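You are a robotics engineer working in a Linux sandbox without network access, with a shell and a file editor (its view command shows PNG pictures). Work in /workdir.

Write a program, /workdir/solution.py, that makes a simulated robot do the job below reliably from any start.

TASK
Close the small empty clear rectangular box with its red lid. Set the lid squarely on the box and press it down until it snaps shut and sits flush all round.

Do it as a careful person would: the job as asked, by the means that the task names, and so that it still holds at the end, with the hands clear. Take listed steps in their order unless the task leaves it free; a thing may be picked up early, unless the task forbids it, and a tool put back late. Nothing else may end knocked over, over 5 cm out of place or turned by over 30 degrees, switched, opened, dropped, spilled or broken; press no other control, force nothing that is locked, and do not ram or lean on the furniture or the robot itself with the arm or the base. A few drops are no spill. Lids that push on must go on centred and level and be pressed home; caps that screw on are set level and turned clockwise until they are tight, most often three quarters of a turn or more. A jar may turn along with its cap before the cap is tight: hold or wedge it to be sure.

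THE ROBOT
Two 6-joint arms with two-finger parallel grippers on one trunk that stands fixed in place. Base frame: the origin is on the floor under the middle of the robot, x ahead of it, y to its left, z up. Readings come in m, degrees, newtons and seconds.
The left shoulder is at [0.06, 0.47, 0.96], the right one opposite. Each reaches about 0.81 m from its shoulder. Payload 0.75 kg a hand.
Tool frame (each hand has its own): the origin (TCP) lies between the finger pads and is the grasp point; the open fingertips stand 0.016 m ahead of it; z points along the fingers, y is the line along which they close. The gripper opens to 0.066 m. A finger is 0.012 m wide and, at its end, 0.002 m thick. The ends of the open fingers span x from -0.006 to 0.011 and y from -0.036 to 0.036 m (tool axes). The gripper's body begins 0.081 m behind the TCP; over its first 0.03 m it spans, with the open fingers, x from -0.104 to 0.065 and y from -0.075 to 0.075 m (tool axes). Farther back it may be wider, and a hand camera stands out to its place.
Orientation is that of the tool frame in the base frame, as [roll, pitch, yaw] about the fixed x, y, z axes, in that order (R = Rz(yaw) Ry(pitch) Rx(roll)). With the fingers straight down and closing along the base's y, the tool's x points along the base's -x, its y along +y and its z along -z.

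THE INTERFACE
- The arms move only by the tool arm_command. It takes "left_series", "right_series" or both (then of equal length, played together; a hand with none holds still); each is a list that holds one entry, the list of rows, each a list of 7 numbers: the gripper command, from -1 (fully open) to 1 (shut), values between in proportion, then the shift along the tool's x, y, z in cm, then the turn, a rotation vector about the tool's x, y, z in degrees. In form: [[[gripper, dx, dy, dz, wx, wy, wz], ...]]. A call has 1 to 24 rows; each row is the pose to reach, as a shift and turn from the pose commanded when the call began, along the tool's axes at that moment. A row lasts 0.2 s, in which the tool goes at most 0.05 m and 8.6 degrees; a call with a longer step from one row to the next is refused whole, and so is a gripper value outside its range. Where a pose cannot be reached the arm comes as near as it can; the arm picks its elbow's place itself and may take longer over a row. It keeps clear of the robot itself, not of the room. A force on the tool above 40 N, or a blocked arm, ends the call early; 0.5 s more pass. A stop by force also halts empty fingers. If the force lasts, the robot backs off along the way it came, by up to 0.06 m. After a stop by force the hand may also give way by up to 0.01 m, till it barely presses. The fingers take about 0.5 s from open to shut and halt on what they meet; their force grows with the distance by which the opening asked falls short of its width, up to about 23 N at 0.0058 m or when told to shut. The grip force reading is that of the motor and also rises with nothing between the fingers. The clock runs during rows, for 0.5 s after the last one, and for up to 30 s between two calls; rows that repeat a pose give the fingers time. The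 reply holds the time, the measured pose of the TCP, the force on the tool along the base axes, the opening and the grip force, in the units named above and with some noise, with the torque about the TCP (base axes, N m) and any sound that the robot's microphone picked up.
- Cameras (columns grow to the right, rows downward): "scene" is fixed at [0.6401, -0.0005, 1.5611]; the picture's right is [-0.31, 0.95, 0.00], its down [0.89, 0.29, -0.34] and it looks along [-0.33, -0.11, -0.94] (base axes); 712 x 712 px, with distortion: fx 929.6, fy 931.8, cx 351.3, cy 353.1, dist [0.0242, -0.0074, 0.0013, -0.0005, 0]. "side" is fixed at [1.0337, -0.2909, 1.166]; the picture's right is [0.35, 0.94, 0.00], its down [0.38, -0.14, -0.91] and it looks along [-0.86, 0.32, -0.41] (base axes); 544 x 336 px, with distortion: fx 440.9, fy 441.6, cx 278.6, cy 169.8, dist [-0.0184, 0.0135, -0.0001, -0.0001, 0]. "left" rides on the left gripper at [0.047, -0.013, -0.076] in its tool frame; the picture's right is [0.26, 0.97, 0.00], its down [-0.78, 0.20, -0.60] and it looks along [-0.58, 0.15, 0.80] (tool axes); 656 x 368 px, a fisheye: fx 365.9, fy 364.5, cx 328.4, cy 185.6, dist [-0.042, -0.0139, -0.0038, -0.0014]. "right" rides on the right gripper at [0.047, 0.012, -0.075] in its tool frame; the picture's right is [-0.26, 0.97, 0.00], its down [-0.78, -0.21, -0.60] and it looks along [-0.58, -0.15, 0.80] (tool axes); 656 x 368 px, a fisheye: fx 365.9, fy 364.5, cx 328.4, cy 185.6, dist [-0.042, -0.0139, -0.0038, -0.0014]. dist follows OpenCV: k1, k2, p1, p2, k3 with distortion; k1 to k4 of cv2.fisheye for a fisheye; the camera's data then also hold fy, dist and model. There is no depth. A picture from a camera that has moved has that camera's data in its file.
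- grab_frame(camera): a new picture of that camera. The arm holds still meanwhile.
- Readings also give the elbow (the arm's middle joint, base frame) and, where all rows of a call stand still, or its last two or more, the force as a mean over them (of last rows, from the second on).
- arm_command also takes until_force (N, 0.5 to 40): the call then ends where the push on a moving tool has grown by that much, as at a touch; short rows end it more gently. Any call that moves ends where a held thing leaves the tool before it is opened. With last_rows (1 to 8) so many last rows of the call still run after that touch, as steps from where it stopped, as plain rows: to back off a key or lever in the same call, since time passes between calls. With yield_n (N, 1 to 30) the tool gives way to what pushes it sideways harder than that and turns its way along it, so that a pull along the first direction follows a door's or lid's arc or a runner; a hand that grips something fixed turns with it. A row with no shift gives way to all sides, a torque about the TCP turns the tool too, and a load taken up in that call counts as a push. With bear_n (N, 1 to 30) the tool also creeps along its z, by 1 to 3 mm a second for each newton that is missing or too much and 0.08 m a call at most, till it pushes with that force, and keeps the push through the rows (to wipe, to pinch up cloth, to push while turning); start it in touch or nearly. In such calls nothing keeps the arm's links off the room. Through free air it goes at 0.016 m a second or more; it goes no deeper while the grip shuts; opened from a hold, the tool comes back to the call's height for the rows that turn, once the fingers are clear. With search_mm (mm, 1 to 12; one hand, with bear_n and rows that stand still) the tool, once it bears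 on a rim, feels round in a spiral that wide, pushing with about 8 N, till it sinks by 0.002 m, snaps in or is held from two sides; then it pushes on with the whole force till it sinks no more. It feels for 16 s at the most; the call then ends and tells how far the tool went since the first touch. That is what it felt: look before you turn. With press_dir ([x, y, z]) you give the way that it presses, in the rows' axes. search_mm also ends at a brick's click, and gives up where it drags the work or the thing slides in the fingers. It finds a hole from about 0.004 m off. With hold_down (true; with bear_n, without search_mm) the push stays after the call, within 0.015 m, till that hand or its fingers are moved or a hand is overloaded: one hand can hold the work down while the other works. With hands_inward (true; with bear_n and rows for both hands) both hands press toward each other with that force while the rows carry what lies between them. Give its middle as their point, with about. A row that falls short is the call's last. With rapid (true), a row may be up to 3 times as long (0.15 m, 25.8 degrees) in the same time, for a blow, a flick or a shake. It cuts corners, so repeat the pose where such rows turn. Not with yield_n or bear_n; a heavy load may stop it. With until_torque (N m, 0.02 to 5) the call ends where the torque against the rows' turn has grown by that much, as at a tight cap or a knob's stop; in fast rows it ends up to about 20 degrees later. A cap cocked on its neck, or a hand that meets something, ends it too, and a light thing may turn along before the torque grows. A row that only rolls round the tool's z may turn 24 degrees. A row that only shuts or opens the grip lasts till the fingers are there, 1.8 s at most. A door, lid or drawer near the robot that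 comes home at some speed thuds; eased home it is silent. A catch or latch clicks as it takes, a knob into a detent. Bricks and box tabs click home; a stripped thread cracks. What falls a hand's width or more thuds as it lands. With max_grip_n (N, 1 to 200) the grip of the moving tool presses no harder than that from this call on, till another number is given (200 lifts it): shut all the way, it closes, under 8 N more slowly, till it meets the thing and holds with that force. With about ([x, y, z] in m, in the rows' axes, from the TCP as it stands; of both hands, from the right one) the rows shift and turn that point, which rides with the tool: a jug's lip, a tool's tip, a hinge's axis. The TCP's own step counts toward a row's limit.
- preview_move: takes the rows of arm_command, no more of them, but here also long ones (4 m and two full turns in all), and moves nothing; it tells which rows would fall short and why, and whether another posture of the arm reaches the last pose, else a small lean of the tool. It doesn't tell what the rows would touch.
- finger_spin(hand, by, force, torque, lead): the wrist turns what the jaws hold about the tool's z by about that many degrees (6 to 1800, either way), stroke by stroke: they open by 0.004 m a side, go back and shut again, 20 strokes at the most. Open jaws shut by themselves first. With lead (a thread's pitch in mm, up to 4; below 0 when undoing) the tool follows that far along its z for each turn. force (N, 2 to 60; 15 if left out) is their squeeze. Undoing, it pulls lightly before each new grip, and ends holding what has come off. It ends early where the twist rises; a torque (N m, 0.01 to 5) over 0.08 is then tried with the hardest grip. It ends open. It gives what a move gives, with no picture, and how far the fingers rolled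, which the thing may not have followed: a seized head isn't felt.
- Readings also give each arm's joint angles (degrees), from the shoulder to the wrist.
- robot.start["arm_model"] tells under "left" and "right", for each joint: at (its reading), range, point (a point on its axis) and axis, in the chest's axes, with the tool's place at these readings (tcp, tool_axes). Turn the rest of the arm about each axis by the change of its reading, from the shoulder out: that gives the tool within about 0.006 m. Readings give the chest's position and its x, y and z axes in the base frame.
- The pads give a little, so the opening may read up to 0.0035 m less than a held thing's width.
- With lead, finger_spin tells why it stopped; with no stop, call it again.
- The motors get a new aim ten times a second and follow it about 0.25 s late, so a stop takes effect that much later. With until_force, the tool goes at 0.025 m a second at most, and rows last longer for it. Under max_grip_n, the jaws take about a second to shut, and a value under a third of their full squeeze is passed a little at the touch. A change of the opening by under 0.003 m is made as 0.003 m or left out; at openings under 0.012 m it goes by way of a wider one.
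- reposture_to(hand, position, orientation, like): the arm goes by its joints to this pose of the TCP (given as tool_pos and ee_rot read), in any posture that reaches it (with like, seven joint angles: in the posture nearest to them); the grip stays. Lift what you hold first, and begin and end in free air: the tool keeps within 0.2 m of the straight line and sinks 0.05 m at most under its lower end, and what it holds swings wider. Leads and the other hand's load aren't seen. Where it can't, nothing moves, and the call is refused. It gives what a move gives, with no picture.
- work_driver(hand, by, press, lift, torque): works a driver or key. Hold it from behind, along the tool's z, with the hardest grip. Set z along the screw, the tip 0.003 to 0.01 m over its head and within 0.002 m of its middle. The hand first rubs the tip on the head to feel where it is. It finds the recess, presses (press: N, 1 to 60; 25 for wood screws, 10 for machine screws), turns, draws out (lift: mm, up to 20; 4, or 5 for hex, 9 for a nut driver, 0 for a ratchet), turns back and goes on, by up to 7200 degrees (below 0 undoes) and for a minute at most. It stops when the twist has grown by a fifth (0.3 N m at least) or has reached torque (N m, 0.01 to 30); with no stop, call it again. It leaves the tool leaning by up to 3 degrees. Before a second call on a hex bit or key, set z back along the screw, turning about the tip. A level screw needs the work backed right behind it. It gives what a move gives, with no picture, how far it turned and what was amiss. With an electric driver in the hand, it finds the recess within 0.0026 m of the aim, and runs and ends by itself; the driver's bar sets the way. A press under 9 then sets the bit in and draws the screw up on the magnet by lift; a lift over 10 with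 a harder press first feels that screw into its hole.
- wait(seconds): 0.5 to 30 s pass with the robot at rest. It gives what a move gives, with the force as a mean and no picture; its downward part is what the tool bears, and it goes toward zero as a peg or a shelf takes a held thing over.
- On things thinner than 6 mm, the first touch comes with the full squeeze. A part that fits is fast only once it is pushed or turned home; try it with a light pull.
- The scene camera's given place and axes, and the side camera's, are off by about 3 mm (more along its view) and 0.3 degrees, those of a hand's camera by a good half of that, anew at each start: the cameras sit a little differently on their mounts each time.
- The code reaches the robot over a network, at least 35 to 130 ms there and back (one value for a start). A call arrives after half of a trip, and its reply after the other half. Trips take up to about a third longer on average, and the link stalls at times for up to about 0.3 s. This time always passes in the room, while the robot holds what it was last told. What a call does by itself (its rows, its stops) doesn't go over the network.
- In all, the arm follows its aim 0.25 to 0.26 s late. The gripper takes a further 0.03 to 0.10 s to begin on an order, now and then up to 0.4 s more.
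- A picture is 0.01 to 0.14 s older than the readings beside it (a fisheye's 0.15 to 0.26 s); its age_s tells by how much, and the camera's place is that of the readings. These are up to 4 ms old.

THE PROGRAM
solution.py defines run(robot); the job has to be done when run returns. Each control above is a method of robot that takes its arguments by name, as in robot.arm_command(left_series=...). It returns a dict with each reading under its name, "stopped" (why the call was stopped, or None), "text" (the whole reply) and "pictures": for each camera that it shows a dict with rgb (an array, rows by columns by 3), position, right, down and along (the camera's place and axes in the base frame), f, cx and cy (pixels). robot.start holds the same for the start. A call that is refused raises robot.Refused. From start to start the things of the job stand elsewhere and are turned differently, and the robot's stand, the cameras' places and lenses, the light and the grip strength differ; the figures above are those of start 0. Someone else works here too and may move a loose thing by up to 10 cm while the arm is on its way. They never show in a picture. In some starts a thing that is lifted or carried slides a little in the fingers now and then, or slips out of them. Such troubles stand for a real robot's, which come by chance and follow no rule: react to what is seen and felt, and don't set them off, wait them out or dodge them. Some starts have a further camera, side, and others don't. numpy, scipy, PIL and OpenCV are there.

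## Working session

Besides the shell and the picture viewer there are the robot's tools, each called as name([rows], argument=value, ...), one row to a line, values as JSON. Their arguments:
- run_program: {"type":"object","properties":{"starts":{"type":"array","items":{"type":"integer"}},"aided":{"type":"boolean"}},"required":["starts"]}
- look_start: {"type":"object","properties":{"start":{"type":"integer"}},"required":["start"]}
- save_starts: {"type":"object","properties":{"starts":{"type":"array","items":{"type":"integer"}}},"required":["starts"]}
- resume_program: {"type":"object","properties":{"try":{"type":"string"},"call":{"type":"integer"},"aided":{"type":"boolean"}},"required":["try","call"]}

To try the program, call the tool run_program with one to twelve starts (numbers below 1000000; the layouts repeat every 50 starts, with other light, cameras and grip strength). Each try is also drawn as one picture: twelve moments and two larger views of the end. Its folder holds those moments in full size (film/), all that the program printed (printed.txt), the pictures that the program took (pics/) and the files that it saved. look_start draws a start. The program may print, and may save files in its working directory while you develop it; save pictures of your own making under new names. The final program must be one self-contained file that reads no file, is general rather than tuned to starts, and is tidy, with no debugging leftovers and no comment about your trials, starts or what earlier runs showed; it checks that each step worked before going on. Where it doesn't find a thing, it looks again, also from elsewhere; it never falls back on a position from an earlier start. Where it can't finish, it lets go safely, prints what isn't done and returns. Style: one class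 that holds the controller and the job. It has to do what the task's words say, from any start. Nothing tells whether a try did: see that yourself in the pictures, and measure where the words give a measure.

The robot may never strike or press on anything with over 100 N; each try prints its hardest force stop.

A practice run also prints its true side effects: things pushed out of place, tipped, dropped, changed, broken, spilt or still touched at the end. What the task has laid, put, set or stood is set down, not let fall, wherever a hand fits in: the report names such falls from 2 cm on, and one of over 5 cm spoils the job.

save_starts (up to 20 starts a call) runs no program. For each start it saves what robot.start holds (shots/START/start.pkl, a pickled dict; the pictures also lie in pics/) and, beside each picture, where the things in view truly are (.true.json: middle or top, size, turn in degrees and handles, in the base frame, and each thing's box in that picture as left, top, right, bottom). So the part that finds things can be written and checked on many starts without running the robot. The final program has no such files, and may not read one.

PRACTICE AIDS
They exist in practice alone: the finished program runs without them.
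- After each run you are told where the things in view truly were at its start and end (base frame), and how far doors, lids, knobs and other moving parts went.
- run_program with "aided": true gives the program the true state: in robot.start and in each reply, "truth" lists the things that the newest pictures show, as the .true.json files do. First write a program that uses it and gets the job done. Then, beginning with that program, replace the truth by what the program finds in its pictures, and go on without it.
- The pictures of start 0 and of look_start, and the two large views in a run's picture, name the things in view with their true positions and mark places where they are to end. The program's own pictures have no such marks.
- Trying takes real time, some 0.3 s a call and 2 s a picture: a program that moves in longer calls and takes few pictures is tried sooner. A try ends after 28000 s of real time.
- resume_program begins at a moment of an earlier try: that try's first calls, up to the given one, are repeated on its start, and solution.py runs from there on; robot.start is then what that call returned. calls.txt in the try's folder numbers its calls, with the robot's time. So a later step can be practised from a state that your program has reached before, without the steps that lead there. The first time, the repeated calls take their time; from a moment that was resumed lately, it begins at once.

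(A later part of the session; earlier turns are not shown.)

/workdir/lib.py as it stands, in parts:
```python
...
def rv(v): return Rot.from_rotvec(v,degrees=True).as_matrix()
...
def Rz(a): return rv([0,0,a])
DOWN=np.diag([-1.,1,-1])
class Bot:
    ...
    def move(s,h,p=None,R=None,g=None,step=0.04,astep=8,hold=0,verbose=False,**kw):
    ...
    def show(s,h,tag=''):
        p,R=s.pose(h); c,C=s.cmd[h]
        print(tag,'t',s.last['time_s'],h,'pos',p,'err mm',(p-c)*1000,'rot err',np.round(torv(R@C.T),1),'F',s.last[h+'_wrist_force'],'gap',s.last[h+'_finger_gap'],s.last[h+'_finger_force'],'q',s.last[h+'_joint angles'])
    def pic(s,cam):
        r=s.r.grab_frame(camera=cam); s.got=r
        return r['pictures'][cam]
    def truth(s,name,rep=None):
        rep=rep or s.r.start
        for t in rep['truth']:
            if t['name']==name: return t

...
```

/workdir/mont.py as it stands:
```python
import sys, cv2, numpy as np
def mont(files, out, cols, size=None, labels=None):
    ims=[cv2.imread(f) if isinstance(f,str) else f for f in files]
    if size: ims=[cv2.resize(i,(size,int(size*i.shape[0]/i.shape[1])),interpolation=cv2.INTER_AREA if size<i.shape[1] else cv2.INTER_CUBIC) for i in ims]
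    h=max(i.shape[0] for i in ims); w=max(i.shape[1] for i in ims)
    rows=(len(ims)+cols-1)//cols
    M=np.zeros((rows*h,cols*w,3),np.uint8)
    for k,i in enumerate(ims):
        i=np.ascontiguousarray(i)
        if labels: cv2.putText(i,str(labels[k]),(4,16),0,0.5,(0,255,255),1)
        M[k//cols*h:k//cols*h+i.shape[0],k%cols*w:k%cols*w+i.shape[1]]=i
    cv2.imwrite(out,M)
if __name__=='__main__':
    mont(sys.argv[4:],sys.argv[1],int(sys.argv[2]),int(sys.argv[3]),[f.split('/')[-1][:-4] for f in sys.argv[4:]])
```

run_program(starts=[2], aided=true)

```text
start 2: the program ran to its end; ended at 27 s after 32 calls; force stops 0; side effects: none; picture: runs/004_start2/film.png
truly, at the start (base frame, m): sample box middle [0.453, 0.059, 0.75], turned -142.0 degrees; lid middle [0.46, -0.177, 0.738], turned -135.0 degrees; kitchen scale tare button middle [0.657, -0.078, 0.739], slid to -0.0 (shut 0.0, open 0.002); storage box middle [0.423, 0.416, 0.788], turned -129.0 degrees; kitchen scale middle [0.679, 0.021, 0.729], turned -45.0 degrees
truly, at the end (base frame, m): sample box middle [0.453, 0.059, 0.75], turned -142.0 degrees; lid middle [0.461, -0.181, 0.738], turned -136.0 degrees; kitchen scale tare button middle [0.657, -0.078, 0.739], slid to -0.0 (shut 0.0, open 0.002); sanding block middle [0.753, -0.117, 0.735], turned -133.0 degrees; kitchen scale middle [0.679, 0.021, 0.729], turned -45.0 degrees; storage box middle [0.423, 0.416, 0.788], turned -129.0 degrees; ink pad middle [0.884, -0.24, 0.728], turned -45.0 degrees; marker pen middle [0.859, -0.039, 0.729], turned -55.0 degrees
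truly, parts that move: kitchen scale tare button slides from 0 (shut) to 2 (open) mm: -0 at the start, -0 to -0 on the way, -0 at the end
 -0.3 -0.2] F [-9.6, -4.9, 7.6] gap 0.033 0.0 q [32.0, 44.9, 0.0, 79.8, 0.2, 54.9, -13.0]
 t 14.6 right pos [ 0.4867 -0.2033  0.76  ] err mm [ 1.6156  1.5844 10.32  ] rot err [ 0.6 -0.6 -0.1] F [-7.2, -5.4, 12.6] gap 0.033 0.1 q [32.0, 44.9, 0.0, 79.8, 0.2, 54.5, -13.1]
 t 15.5 right pos [ 0.4874 -0.2027  0.76  ] err mm [ 2.3156  2.1844 13.32  ] rot err [ 0.6 -0.8 -0. ] F [-11.9, -7.8, 14.5] gap 0.033 0.1 q [32.0, 44.9, 0.0, 79.8, 0.2, 54.3, -13.1]
 t 16.5 right pos [ 0.4883 -0.2023  0.7597] err mm [ 3.2156  2.5844 16.02  ] rot err [ 0.8 -0.9 -0. ] F [-15.7, -9.2, 17.6] gap 0.033 0.1 q [32.0, 45.1, 0.0, 79.6, 0.2, 54.2, -13.2]
 t 17.5 right pos [ 0.4891 -0.2017  0.7593] err mm [ 4.0156  3.1844 18.62  ] rot err [ 0.8 -1.1  0.1] F [-15.6, -8.9, 20.7] gap 0.033 0.5 q [32.0, 45.1, 0.0, 79.5, 0.2, 54.1, -13.3]
 t 18.5 right pos [ 0.4907 -0.2008  0.7596] err mm [ 5.6156  4.0844 21.92  ] rot err [ 1.1 -1.3  0.1] F [-10.0, -6.5, 23.2] gap 0.033 0.6 q [32.0, 45.2, 0.0, 79.4, 0.2, 53.7, -13.3]
 t 19.4 right pos [ 0.4912 -0.2005  0.7595] err mm [ 6.1156  4.3844 24.82  ] rot err [ 1.1 -1.6  0.1] F [-15.8, -10.8, 25.5] gap 0.033 0.4 q [32.0, 45.2, 0.0, 79.4, 0.2, 53.6, -13.3]
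 t 20.4 right pos [ 0.4922 -0.1997  0.7594] err mm [ 7.1156  5.1844 27.72  ] rot err [ 1.3 -1.8  0.2] F [-16.5, -10.4, 27.7] gap 0.033 0.4 q [32.0, 45.2, 0.0, 79.4, 0.2, 53.3, -13.3]
 t 21.4 right pos [ 0.4932 -0.1993  0.7596] err mm [ 8.1156  5.5844 30.92  ] rot err [ 1.5 -2.   0.2] F [-19.2, -11.8, 29.8] gap 0.033 0.2 q [32.0, 45.3, 0.0, 79.2, 0.2, 53.1, -13.4]
{'name': 'lid', 'centre': [0.467, -0.172, 0.738], 'size': [0.17, 0.098, 0.017], 'yaw': -135.0, 'tilt': 0, 'foot_top_z': [0.73, 0.747]}
 t 22.5 right pos [ 0.4935 -0.199   0.7599] err mm [ 8.4156  5.8844 22.22  ] rot err [ 1.5 -2.   0.2] F [-13.8, -8.5, 19.7] gap 0.033 0.1 q [32.0, 45.3, 0.0, 79.1, 0.2, 53.1, -13.4]
 t 24.1 right pos [ 0.492  -0.1991  0.7557] err mm [ 6.9156  5.7844 18.02  ] rot err [ 1.3 -1.6  0.1] F [-12.6, -6.6, 15.1] gap 0.0 25.5 q [32.0, 45.8, 0.0, 78.9, 0.3, 53.4, -13.4]
{'name': 'lid', 'centre': [0.475, -0.179, 0.747], 'size': [0.17, 0.098, 0.017], 'yaw': -135.0, 'tilt': 23, 'foot_top_z': [0.72, 0.773]}
 t 26.8 right pos [ 0.4801 -0.2083  0.806 ] err mm [ -4.9844  -3.4156 -17.68  ] rot err [-0.9  2.   0.1] F [-0.9, -0.2, -9.2] gap 0.0 25.5 q [31.8, 40.4, 0.0, 78.4, 0.3, 63.5, -13.5]
{'name': 'lid', 'centre': [0.461, -0.181, 0.738], 'size': [0.17, 0.098, 0.017], 'yaw': -136.0, 'tilt': 0, 'foot_top_z': [0.73, 0.747]}
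```

```bash
cd /workdir; head -12 runs/004_start2/printed.txt | cut -c1-200; python3 mont.py v/a.png 3 640 $(ls runs/004_start2/pics/*.png | grep -v 000_ | grep -v scene)
```

```text
 t 1.8 right pos [ 0.4819 -0.2039  0.8226] err mm [-4.263 -0.737  4.6  ] rot err [ 0.1 -0.  -0.3] F [-14.7, -8.5, 3.2] gap 0.033 0.1 q [32.2, 38.1, 0.0, 79.1, 0.2, 62.8, -12.7]
 t 6.7 right pos [ 0.485  -0.2042  0.776 ] err mm [-0.0844  0.6844  2.32  ] rot err [ 0.4 -0.4 -0.2] F [-9.8, -6.1, 2.2] gap 0.033 0.0 q [32.0, 43.0, 0.0, 80.0, 0.2, 56.6, -13.0]
 t 7.7 right pos [ 0.4851 -0.2042  0.7757] err mm [0.0156 0.6844 5.02  ] rot err [ 0.4 -0.4 -0.2] F [-12.6, -7.9, 3.8] gap 0.033 0.2 q [32.0, 43.0, 0.0, 80.0, 0.2, 56.6, -13.0]
 t 8.7 right pos [ 0.4848 -0.2044  0.7726] err mm [-0.2844  0.4844  4.92  ] rot err [ 0.3 -0.1 -0.2] F [-11.9, -5.9, 5.7] gap 0.033 0.0 q [32.0, 43.4, 0.0, 79.9, 0.2, 56.5, -13.0]
 t 9.7 right pos [ 0.4854 -0.2041  0.7699] err mm [0.3156 0.7844 5.22  ] rot err [ 0.4 -0.3 -0.2] F [-8.4, -3.9, 4.2] gap 0.033 0.0 q [32.0, 43.7, 0.0, 79.9, 0.2, 56.0, -13.0]
 t 10.7 right pos [ 0.4851 -0.2043  0.7668] err mm [0.0156 0.5844 5.12  ] rot err [ 0.3 -0.1 -0.2] F [-9.5, -6.3, 4.7] gap 0.033 0.0 q [32.0, 44.1, 0.0, 79.9, 0.2, 55.8, -13.0]
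 t 11.6 right pos [ 0.4853 -0.204   0.7643] err mm [0.2156 0.8844 5.62  ] rot err [ 0.4 -0.2 -0.2] F [-7.4, -5.8, 4.8] gap 0.033 0.0 q [32.0, 44.4, 0.0, 79.9, 0.2, 55.4, -13.0]
 t 12.6 right pos [ 0.4861 -0.2036  0.763 ] err mm [1.0156 1.2844 7.32  ] rot err [ 0.4 -0.4 -0.2] F [-3.3, -2.0, 5.9] gap 0.033 0.1 q [32.0, 44.5, 0.0, 79.8, 0.2, 55.1, -13.0]
 t 13.6 right pos [ 0.4855 -0.2038  0.76  ] err mm [0.4156 1.0844 7.32  ] rot err [ 0.3 -0.3 -0.2] F [-9.6, -4.9, 7.6] gap 0.033 0.0 q [32.0, 44.9, 0.0, 79.8, 0.2, 54.9, -13.0]
 t 14.6 right pos [ 0.4867 -0.2033  0.76  ] err mm [ 1.6156  1.5844 10.32  ] rot err [ 0.6 -0.6 -0.1] F [-7.2, -5.4, 12.6] gap 0.033 0.1 q [32.0, 44.9, 0.0, 79.8, 0.2, 54.5, -13.1]
 t 15.5 right pos [ 0.4874 -0.2027  0.76  ] err mm [ 2.3156  2.1844 13.32  ] rot err [ 0.6 -0.8 -0. ] F [-11.9, -7.8, 14.5] gap 0.033 0.1 q [32.0, 44.9, 0.0, 79.8, 0.2, 54.3, -13.1]
 t 16.5 right pos [ 0.4883 -0.2023  0.7597] err mm [ 3.2156  2.5844 16.02  ] rot err [ 0.8 -0.9 -0. ] F [-15.7, -9.2, 17.6] gap 0.033 0.1 q [32.0, 45.1, 0.0, 79.6, 0.2, 54.2, -13.2]
```

View /workdir/v/a.png

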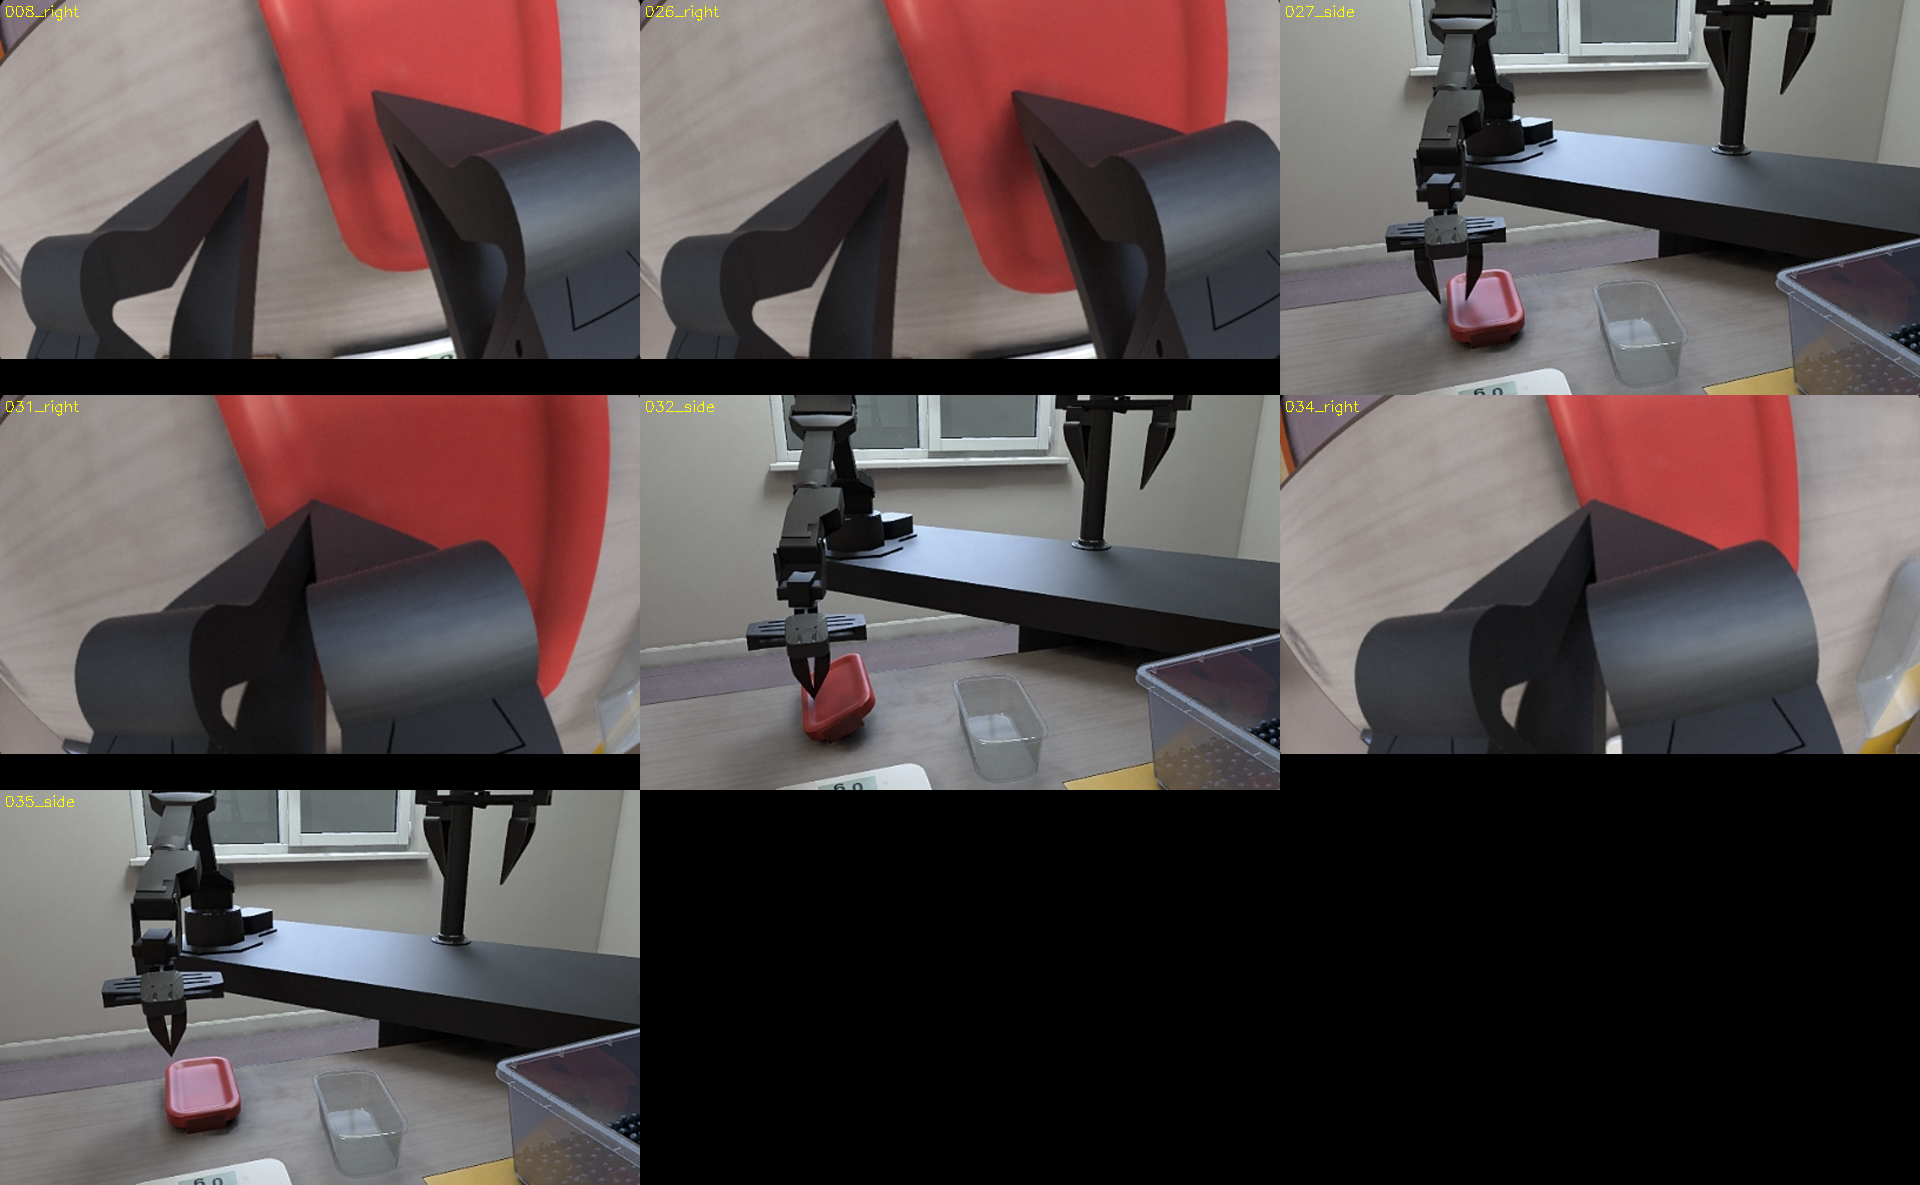

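```bash
cd /workdir; cat > solution.py <<'E'
import sys; sys.path.insert(0,'/workdir')
from lib import *
def run(robot):
    b=Bot(robot); h='right'
    lid=b.truth('lid'); c=np.array(lid['centre'])
    box=b.truth('sample box'); cb=np.array(box['centre'])
    def view(c,yaw,tilt,back,up):
        R=Rz(yaw)@rv([0,-tilt,0])@DOWN
        b.move(h,c+Rz(yaw)@[-back,0,0]+[0,0,up],R,hold=2); b.show(h); b.pic(h)
    view(c,45,0,0.06,0.10)
    view(c,45,25,0.11,0.04)
    view(c,45,40,0.13,0.03)
    view(c,90,30,0.11,0.05)
    view(c,135,30,0.09,0.05)
    view(c,135,0,0.04,0.10)
    view(c,0,0,0.04,0.12)
    view(c,0,25,0.09,0.08)
    view(c,38,0,0.04,0.16)
    view(cb,38,0,0.06,0.15)
    view(cb,38,0,0.09,0.08)
    view(cb,38,25,0.13,0.07)
    view(cb,83,25,0.10,0.08)
    view(cb,128,25,0.08,0.08)
    view(cb,128,0,0.04,0.12)
    # probe the lid with shut fingers
    R=Rz(45)@DOWN
    u=Rz(45)@[1,0,0]; v=Rz(45)@[0,1,0]
    c=c+0.006*v
    b.move(h,c+[0,0,0.15],R)
    for off in (-0.03,-0.076):
        g=c+off*u
        b.move(h,g+[0,0,0.05],R,g=-1,hold=1); b.pic(h)
        b.move(h,g=1)
        z0=b.cmd[h][0].copy()
        for k in range(4,13):
            b.move(h,z0-[0,0,0.004*k],hold=1); b.show(h)
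        b.pic(h); b.pic('side')
        b.move(h,z0+[0,0,0.02])
E
```

```text
(no output)
```

run_program(starts=[2], aided=true)

```text
start 2: the program ran to its end; ended at 59 s after 61 calls; force stops 3, the hardest at 40 N; side effects: none; picture: runs/005_start2/film.png
truly, at the start (base frame, m): sample box middle [0.453, 0.059, 0.75], turned -142.0 degrees; lid middle [0.46, -0.177, 0.738], turned -135.0 degrees; kitchen scale tare button middle [0.657, -0.078, 0.739], slid to -0.0 (shut 0.0, open 0.002); storage box middle [0.423, 0.416, 0.788], turned -129.0 degrees; kitchen scale middle [0.679, 0.021, 0.729], turned -45.0 degrees
truly, at the end (base frame, m): sample box middle [0.453, 0.059, 0.75], turned -142.0 degrees; lid middle [0.455, -0.181, 0.738], turned -135.0 degrees; kitchen scale tare button middle [0.657, -0.078, 0.739], slid to -0.0 (shut 0.0, open 0.002); sanding block middle [0.753, -0.117, 0.735], turned -133.0 degrees; kitchen scale middle [0.679, 0.021, 0.729], turned -45.0 degrees; storage box middle [0.423, 0.416, 0.788], turned -129.0 degrees
truly, parts that move: kitchen scale tare button slides from 0 (shut) to 2 (open) mm: -0 at the start, -0 to -0 on the way, -0 at the end
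0.6, 0.2, 50.0, -8.8]
 t 41.4 right pos [ 0.4365 -0.1901  0.7628] err mm [1.9558 3.8706 6.8   ] rot err [ 0.6 -0.6  0.2] F [2.6, 2.0, 4.4] gap 0.0 24.4 q [36.6, 39.2, 0.0, 90.6, 0.2, 49.3, -8.8]
 t 42.4 right pos [ 0.4369 -0.1898  0.7598] err mm [2.3558 4.1706 7.8   ] rot err [ 0.7 -0.7  0.2] F [2.0, 1.7, 10.0] gap 0.0 24.7 q [36.6, 39.6, 0.0, 90.6, 0.2, 48.8, -8.8]
 t 43.4 right pos [ 0.4372 -0.1897  0.7597] err mm [ 2.6558  4.2706 11.7   ] rot err [ 0.8 -0.8  0.2] F [-3.1, -1.5, 15.5] gap 0.0 23.9 q [36.6, 39.6, 0.0, 90.7, 0.2, 48.7, -8.8]
 t 44.3 right pos [ 0.4378 -0.1892  0.7596] err mm [ 3.2558  4.7706 15.6   ] rot err [ 0.9 -1.   0.2] F [-7.7, -5.5, 20.1] gap 0.0 24.5 q [36.6, 39.6, 0.0, 90.6, 0.2, 48.4, -8.8]
 t 45.3 right pos [ 0.4388 -0.1886  0.7593] err mm [ 4.2558  5.3706 19.3   ] rot err [ 1.1 -1.3  0.2] F [-11.8, -8.5, 23.6] gap 0.0 24.6 q [36.6, 39.7, 0.0, 90.6, 0.2, 48.1, -8.8]
 t 49.8 right pos [ 0.4031 -0.2234  0.7733] err mm [1.0828 3.0975 1.3   ] rot err [ 0.5 -0.4  0.1] F [1.1, 0.4, 4.2] gap 0.0 25.3 q [35.6, 31.6, 0.0, 103.2, 0.2, 44.7, -9.7]
 t 50.8 right pos [ 0.404  -0.2227  0.7723] err mm [1.9828 3.7975 4.3   ] rot err [ 0.7 -0.7  0.1] F [1.5, 1.6, 5.5] gap 0.0 25.2 q [35.6, 31.7, 0.0, 103.3, 0.2, 44.1, -9.7]
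 t 51.8 right pos [ 0.4042 -0.2227  0.7691] err mm [2.1828 3.7975 5.1   ] rot err [ 0.8 -0.8  0.1] F [2.9, 0.9, 5.9] gap 0.0 25.4 q [35.6, 32.1, 0.0, 103.4, 0.2, 43.6, -9.7]
 t 52.8 right pos [ 0.404  -0.2228  0.7653] err mm [1.9828 3.6975 5.3   ] rot err [ 0.7 -0.7  0.1] F [1.0, 0.9, 6.3] gap 0.0 25.4 q [35.6, 32.6, 0.0, 103.4, 0.2, 43.1, -9.7]
 t 53.8 right pos [ 0.4042 -0.2227  0.7634] err mm [2.1828 3.7975 7.4   ] rot err [ 0.6 -0.8  0.2] F [1.4, 0.5, 11.0] gap 0.0 25.1 q [35.7, 32.8, 0.0, 103.4, 0.2, 42.8, -9.7]
 t 54.7 right pos [ 0.4044 -0.2226  0.7633] err mm [ 2.3828  3.8975 11.3   ] rot err [ 0.7 -0.8  0.2] F [-7.7, -5.5, 18.6] gap 0.0 25.0 q [35.6, 32.8, 0.0, 103.4, 0.2, 42.6, -9.7]
 t 55.7 right pos [ 0.4057 -0.2217  0.763 ] err mm [ 3.6828  4.7975 15.    ] rot err [ 1.  -1.3  0.2] F [-9.9, -7.2, 24.2] gap 0.0 25.5 q [35.6, 32.9, 0.0, 103.4, 0.1, 42.1, -9.7]
 t 56.7 right pos [ 0.4069 -0.2208  0.7629] err mm [ 4.8828  5.6975 18.9   ] rot err [ 1.2 -1.5  0.2] F [-10.2, -7.4, 28.0] gap 0.0 25.6 q [35.7, 32.9, 0.0, 103.4, 0.1, 41.8, -9.7]
 t 57.6 right pos [ 0.4082 -0.2203  0.763 ] err mm [ 6.1828  6.1975 23.    ] rot err [ 1.4 -1.8  0.2] F [-11.8, -8.4, 33.0] gap 0.0 25.3 q [35.6, 32.9, 0.0, 103.4, 0.1, 41.4, -9.7]
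```

```bash
cd /workdir; head -20 runs/005_start2/printed.txt | cut -c1-220; python3 mont.py v/a.png 3 656 $(ls runs/005_start2/pics/*right.png | grep -v 000_ | head -15)
```

```text
 t 2.2 right pos [ 0.418  -0.2186  0.8447] err mm [0.4264 0.8264 6.7   ] rot err [ 0.5 -0.8 -0.1] F [-1.8, 0.2, 5.3] gap 0.0659 0.1 q [35.1, 25.2, 0.0, 97.3, 0.0, 56.6, -9.8]
 t 4.2 right pos [ 0.3804 -0.2529  0.7732] err mm [-1.8183  1.8817 -4.8   ] rot err [-0.   0.8  0.2] F [10.2, 6.5, -7.7] gap 0.0659 0.1 q [30.8, 21.0, 0.0, 130.4, 51.9, 8.1, -64.5]
 t 5.3 right pos [ 0.3799 -0.2541  0.7728] err mm [11.8239 14.8239  4.8   ] rot err [-10.3  11.    0.4] F [9.0, 6.2, -7.5] gap 0.0659 0.1 q [30.6, 21.0, 0.0, 131.0, 60.2, 7.6, -73.2]
 t 7.5 right pos [ 0.4754 -0.2689  0.7881] err mm [15.4 18.1  0.1] rot err [-9.5  9.7 -0.2] F [-16.7, -3.6, 3.2] gap 0.0659 0.1 q [16.4, 37.7, 0.0, 91.1, 26.8, 57.0, -86.8]
STOP stopped in row 7 (right hand): the force on the tool passed its limit at 40 N (the readings are from after the stop); the commanded pose is now the measured one
 t 9.7 right pos [ 0.5333 -0.231   0.7799] err mm [0. 0. 0.] rot err [0. 0. 0.] F [15.9, 6.4, 0.2] gap 0.0659 0.0 q [18.6, 68.7, 0.0, 33.2, 22.4, 99.5, -107.6]
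 t 11.8 right pos [ 0.4859 -0.2084  0.826 ] err mm [ -2.3843  -3.1157 -12.    ] rot err [-0.8  0.9 -0.1] F [15.5, 10.0, -4.5] gap 0.0659 0.0 q [31.6, 38.7, 0.0, 77.2, -0.2, 65.3, -103.2]
 t 16.2 right pos [ 0.4204 -0.1806  0.8484] err mm [ 0.4 -3.6 -9.6] rot err [-0.9  0.7  0.2] F [15.1, 11.2, -4.7] gap 0.0659 0.1 q [38.9, 30.0, 0.0, 88.2, -0.3, 62.9, 38.8]
 t 18.1 right pos [ 0.3706 -0.1821  0.8117] err mm [ 0.6 -5.1 -6.3] rot err [-1.5  0.1 -0.2] F [9.3, 12.3, -7.5] gap 0.0659 0.0 q [52.3, 22.3, 0.0, 115.5, -38.8, 33.8, 83.3]
 t 20.3 right pos [ 0.4266 -0.2034  0.9036] err mm [-1.8796 -1.7735  5.6   ] rot err [ 0.2 -1.  -0.2] F [-14.7, -10.0, -2.8] gap 0.0659 0.1 q [36.2, 22.7, 0.0, 88.8, -0.4, 67.5, -1.5]
 t 22.4 right pos [0.4086 0.0043 0.9027] err mm [  2.8806 -17.7603   2.7   ] rot err [-0.4 -0.6 -0. ] F [-7.1, -10.2, 0.0] gap 0.0659 0.0 q [53.9, 63.4, 0.0, 14.9, -0.7, 101.8, 15.7]
 t 24.1 right pos [ 0.3841 -0.0178  0.8139] err mm [  2.021  -21.3905 -16.1   ] rot err [-2.   0.5  0. ] F [17.9, 24.6, -5.3] gap 0.0659 0.0 q [54.6, 52.5, 0.0, 53.3, -0.8, 76.2, 16.8]
 t 25.9 right pos [ 0.3524 -0.0425  0.8089] err mm [  1.8414 -21.464  -11.1   ] rot err [-2.   0.2 -0.1] F [10.1, 15.0, -6.7] gap 0.0659 0.0 q [59.3, 32.5, 0.0, 96.6, -19.2, 30.6, 35.8]
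 t 28.2 right pos [ 0.4411 -0.057   0.8358] err mm [  0.2869 -16.7454   5.8   ] rot err [-0.1 -1.   0.1] F [-14.3, -11.7, 2.0] gap 0.0659 0.1 q [41.9, 37.8, 0.0, 80.9, 22.7, 43.8, -55.7]
STOP stopped in row 7 (right hand): the force on the tool passed its limit at 40 N (the readings are from after the stop); the commanded pose is now the measured one
 t 30.4 right pos [ 0.4971 -0.0235  0.8681] err mm [0. 0. 0.] rot err [0. 0. 0.] F [-16.6, -13.1, 1.3] gap 0.0659 0.1 q [38.1, 65.7, 0.0, 20.5, 24.1, 87.1, -82.6]
 t 31.4 right pos [ 0.5012 -0.0194  0.8997] err mm [ 23.5735 -46.8796  29.7   ] rot err [23.8  8.1 -6. ] F [-20.8, -17.2, 10.0] gap 0.0659 0.0 q [38.5, 65.4, 0.0, 15.1, 23.0, 89.4, -81.7]
STOP stopped in row 3 (right hand): the force on the tool passed its limit at 40 N (the readings are from after the stop); the commanded pose is now the measured one
 t 37.5 right pos [ 0.4353 -0.1904  0.7746] err mm [0.7558 3.5706 2.6   ] rot err [ 0.4 -0.1  0.1] F [3.3, 5.0, 3.5] gap 0.0 25.1 q [36.6, 37.9, 0.0, 90.3, 0.3, 51.4, -8.8]
 t 38.5 right pos [ 0.4366 -0.1901  0.7734] err mm [2.0558 3.8706 5.4   ] rot err [ 0.6 -0.6  0.2] F [0.5, 0.5, 4.8] gap 0.0 23.7 q [36.6, 38.0, 0.0, 90.4, 0.2, 50.8, -8.8]
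```

View /workdir/v/a.png

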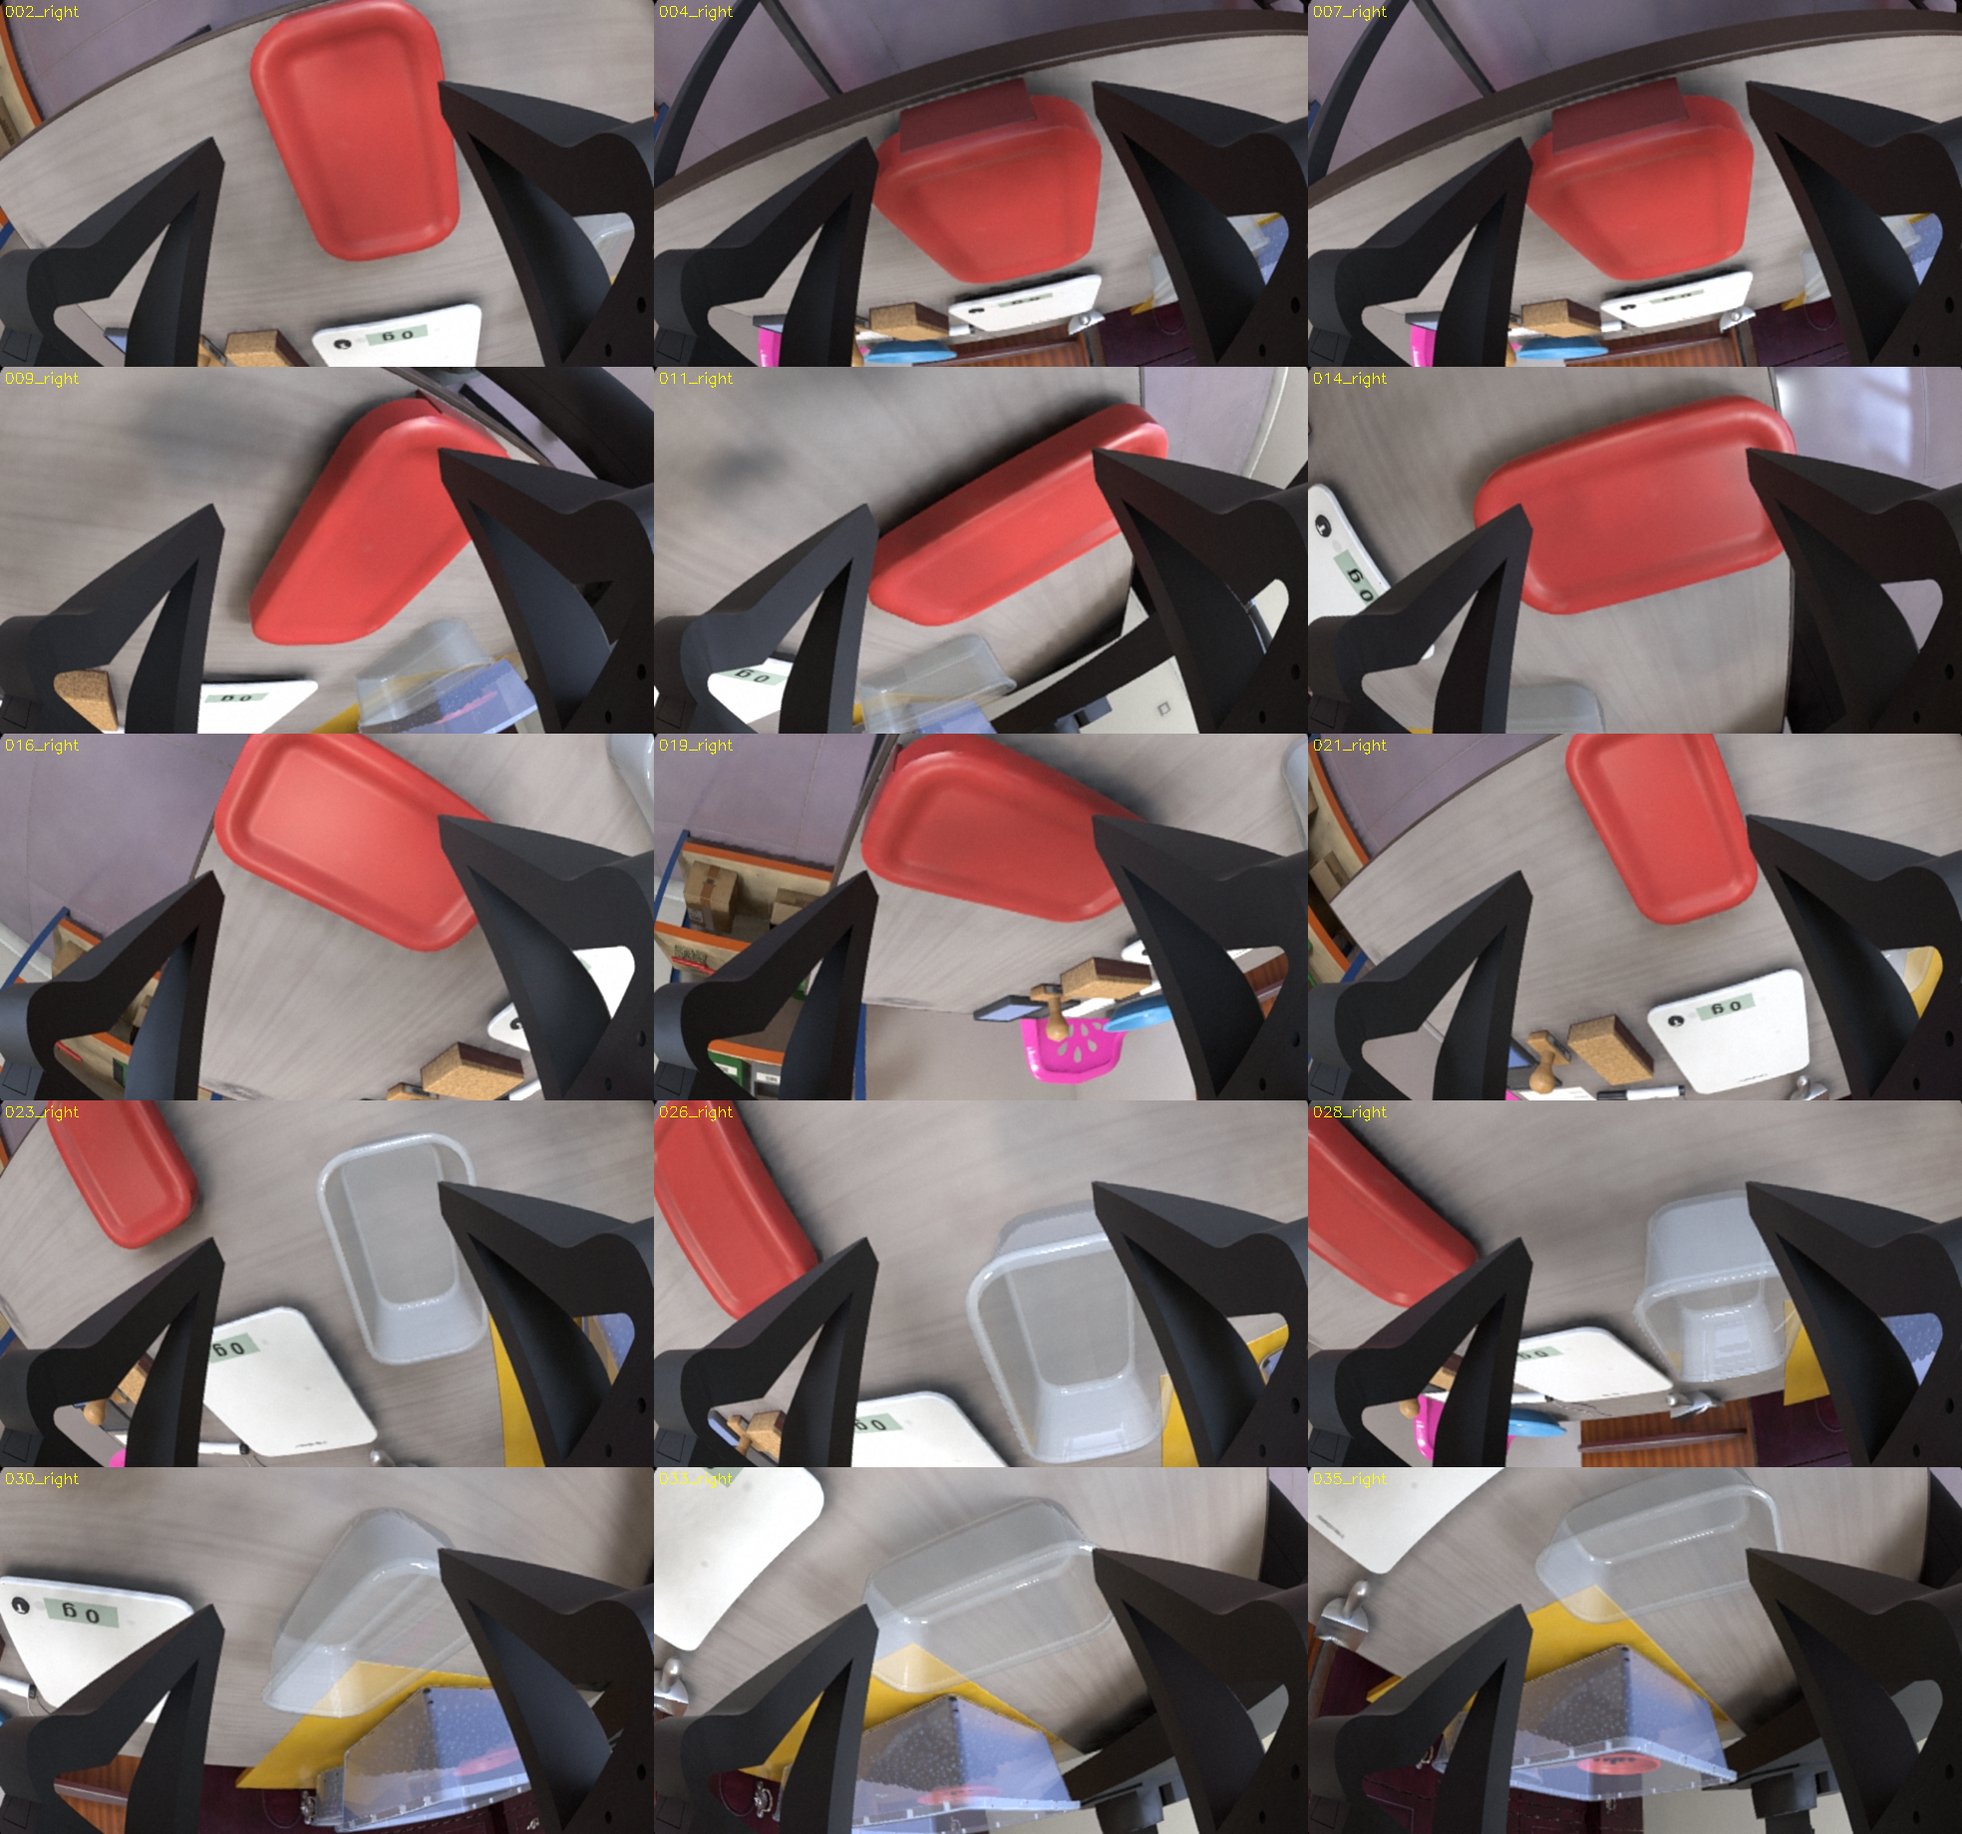

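```bash
cd /workdir; python3 -c "
import cv2,numpy as np
from mont import mont
def cr(f,x,y,w,h,k): 
    im=cv2.imread(f)[y:y+h,x:x+w]; return cv2.resize(im,None,fx=k,fy=k,interpolation=cv2.INTER_CUBIC)
R='runs/005_start2/pics/'
def g(im): return (255*(im/255.)**0.6).astype(np.uint8)
mont([g(cr(R+'004_right.png',210,60,250,130,4)),g(cr(R+'009_right.png',320,10,200,104,5)),g(cr(R+'011_right.png',400,20,125,65,8)),cr(R+'028_right.png',310,80,250,130,4)],'v/a.png',2)
"
```

```text
(no output)
```

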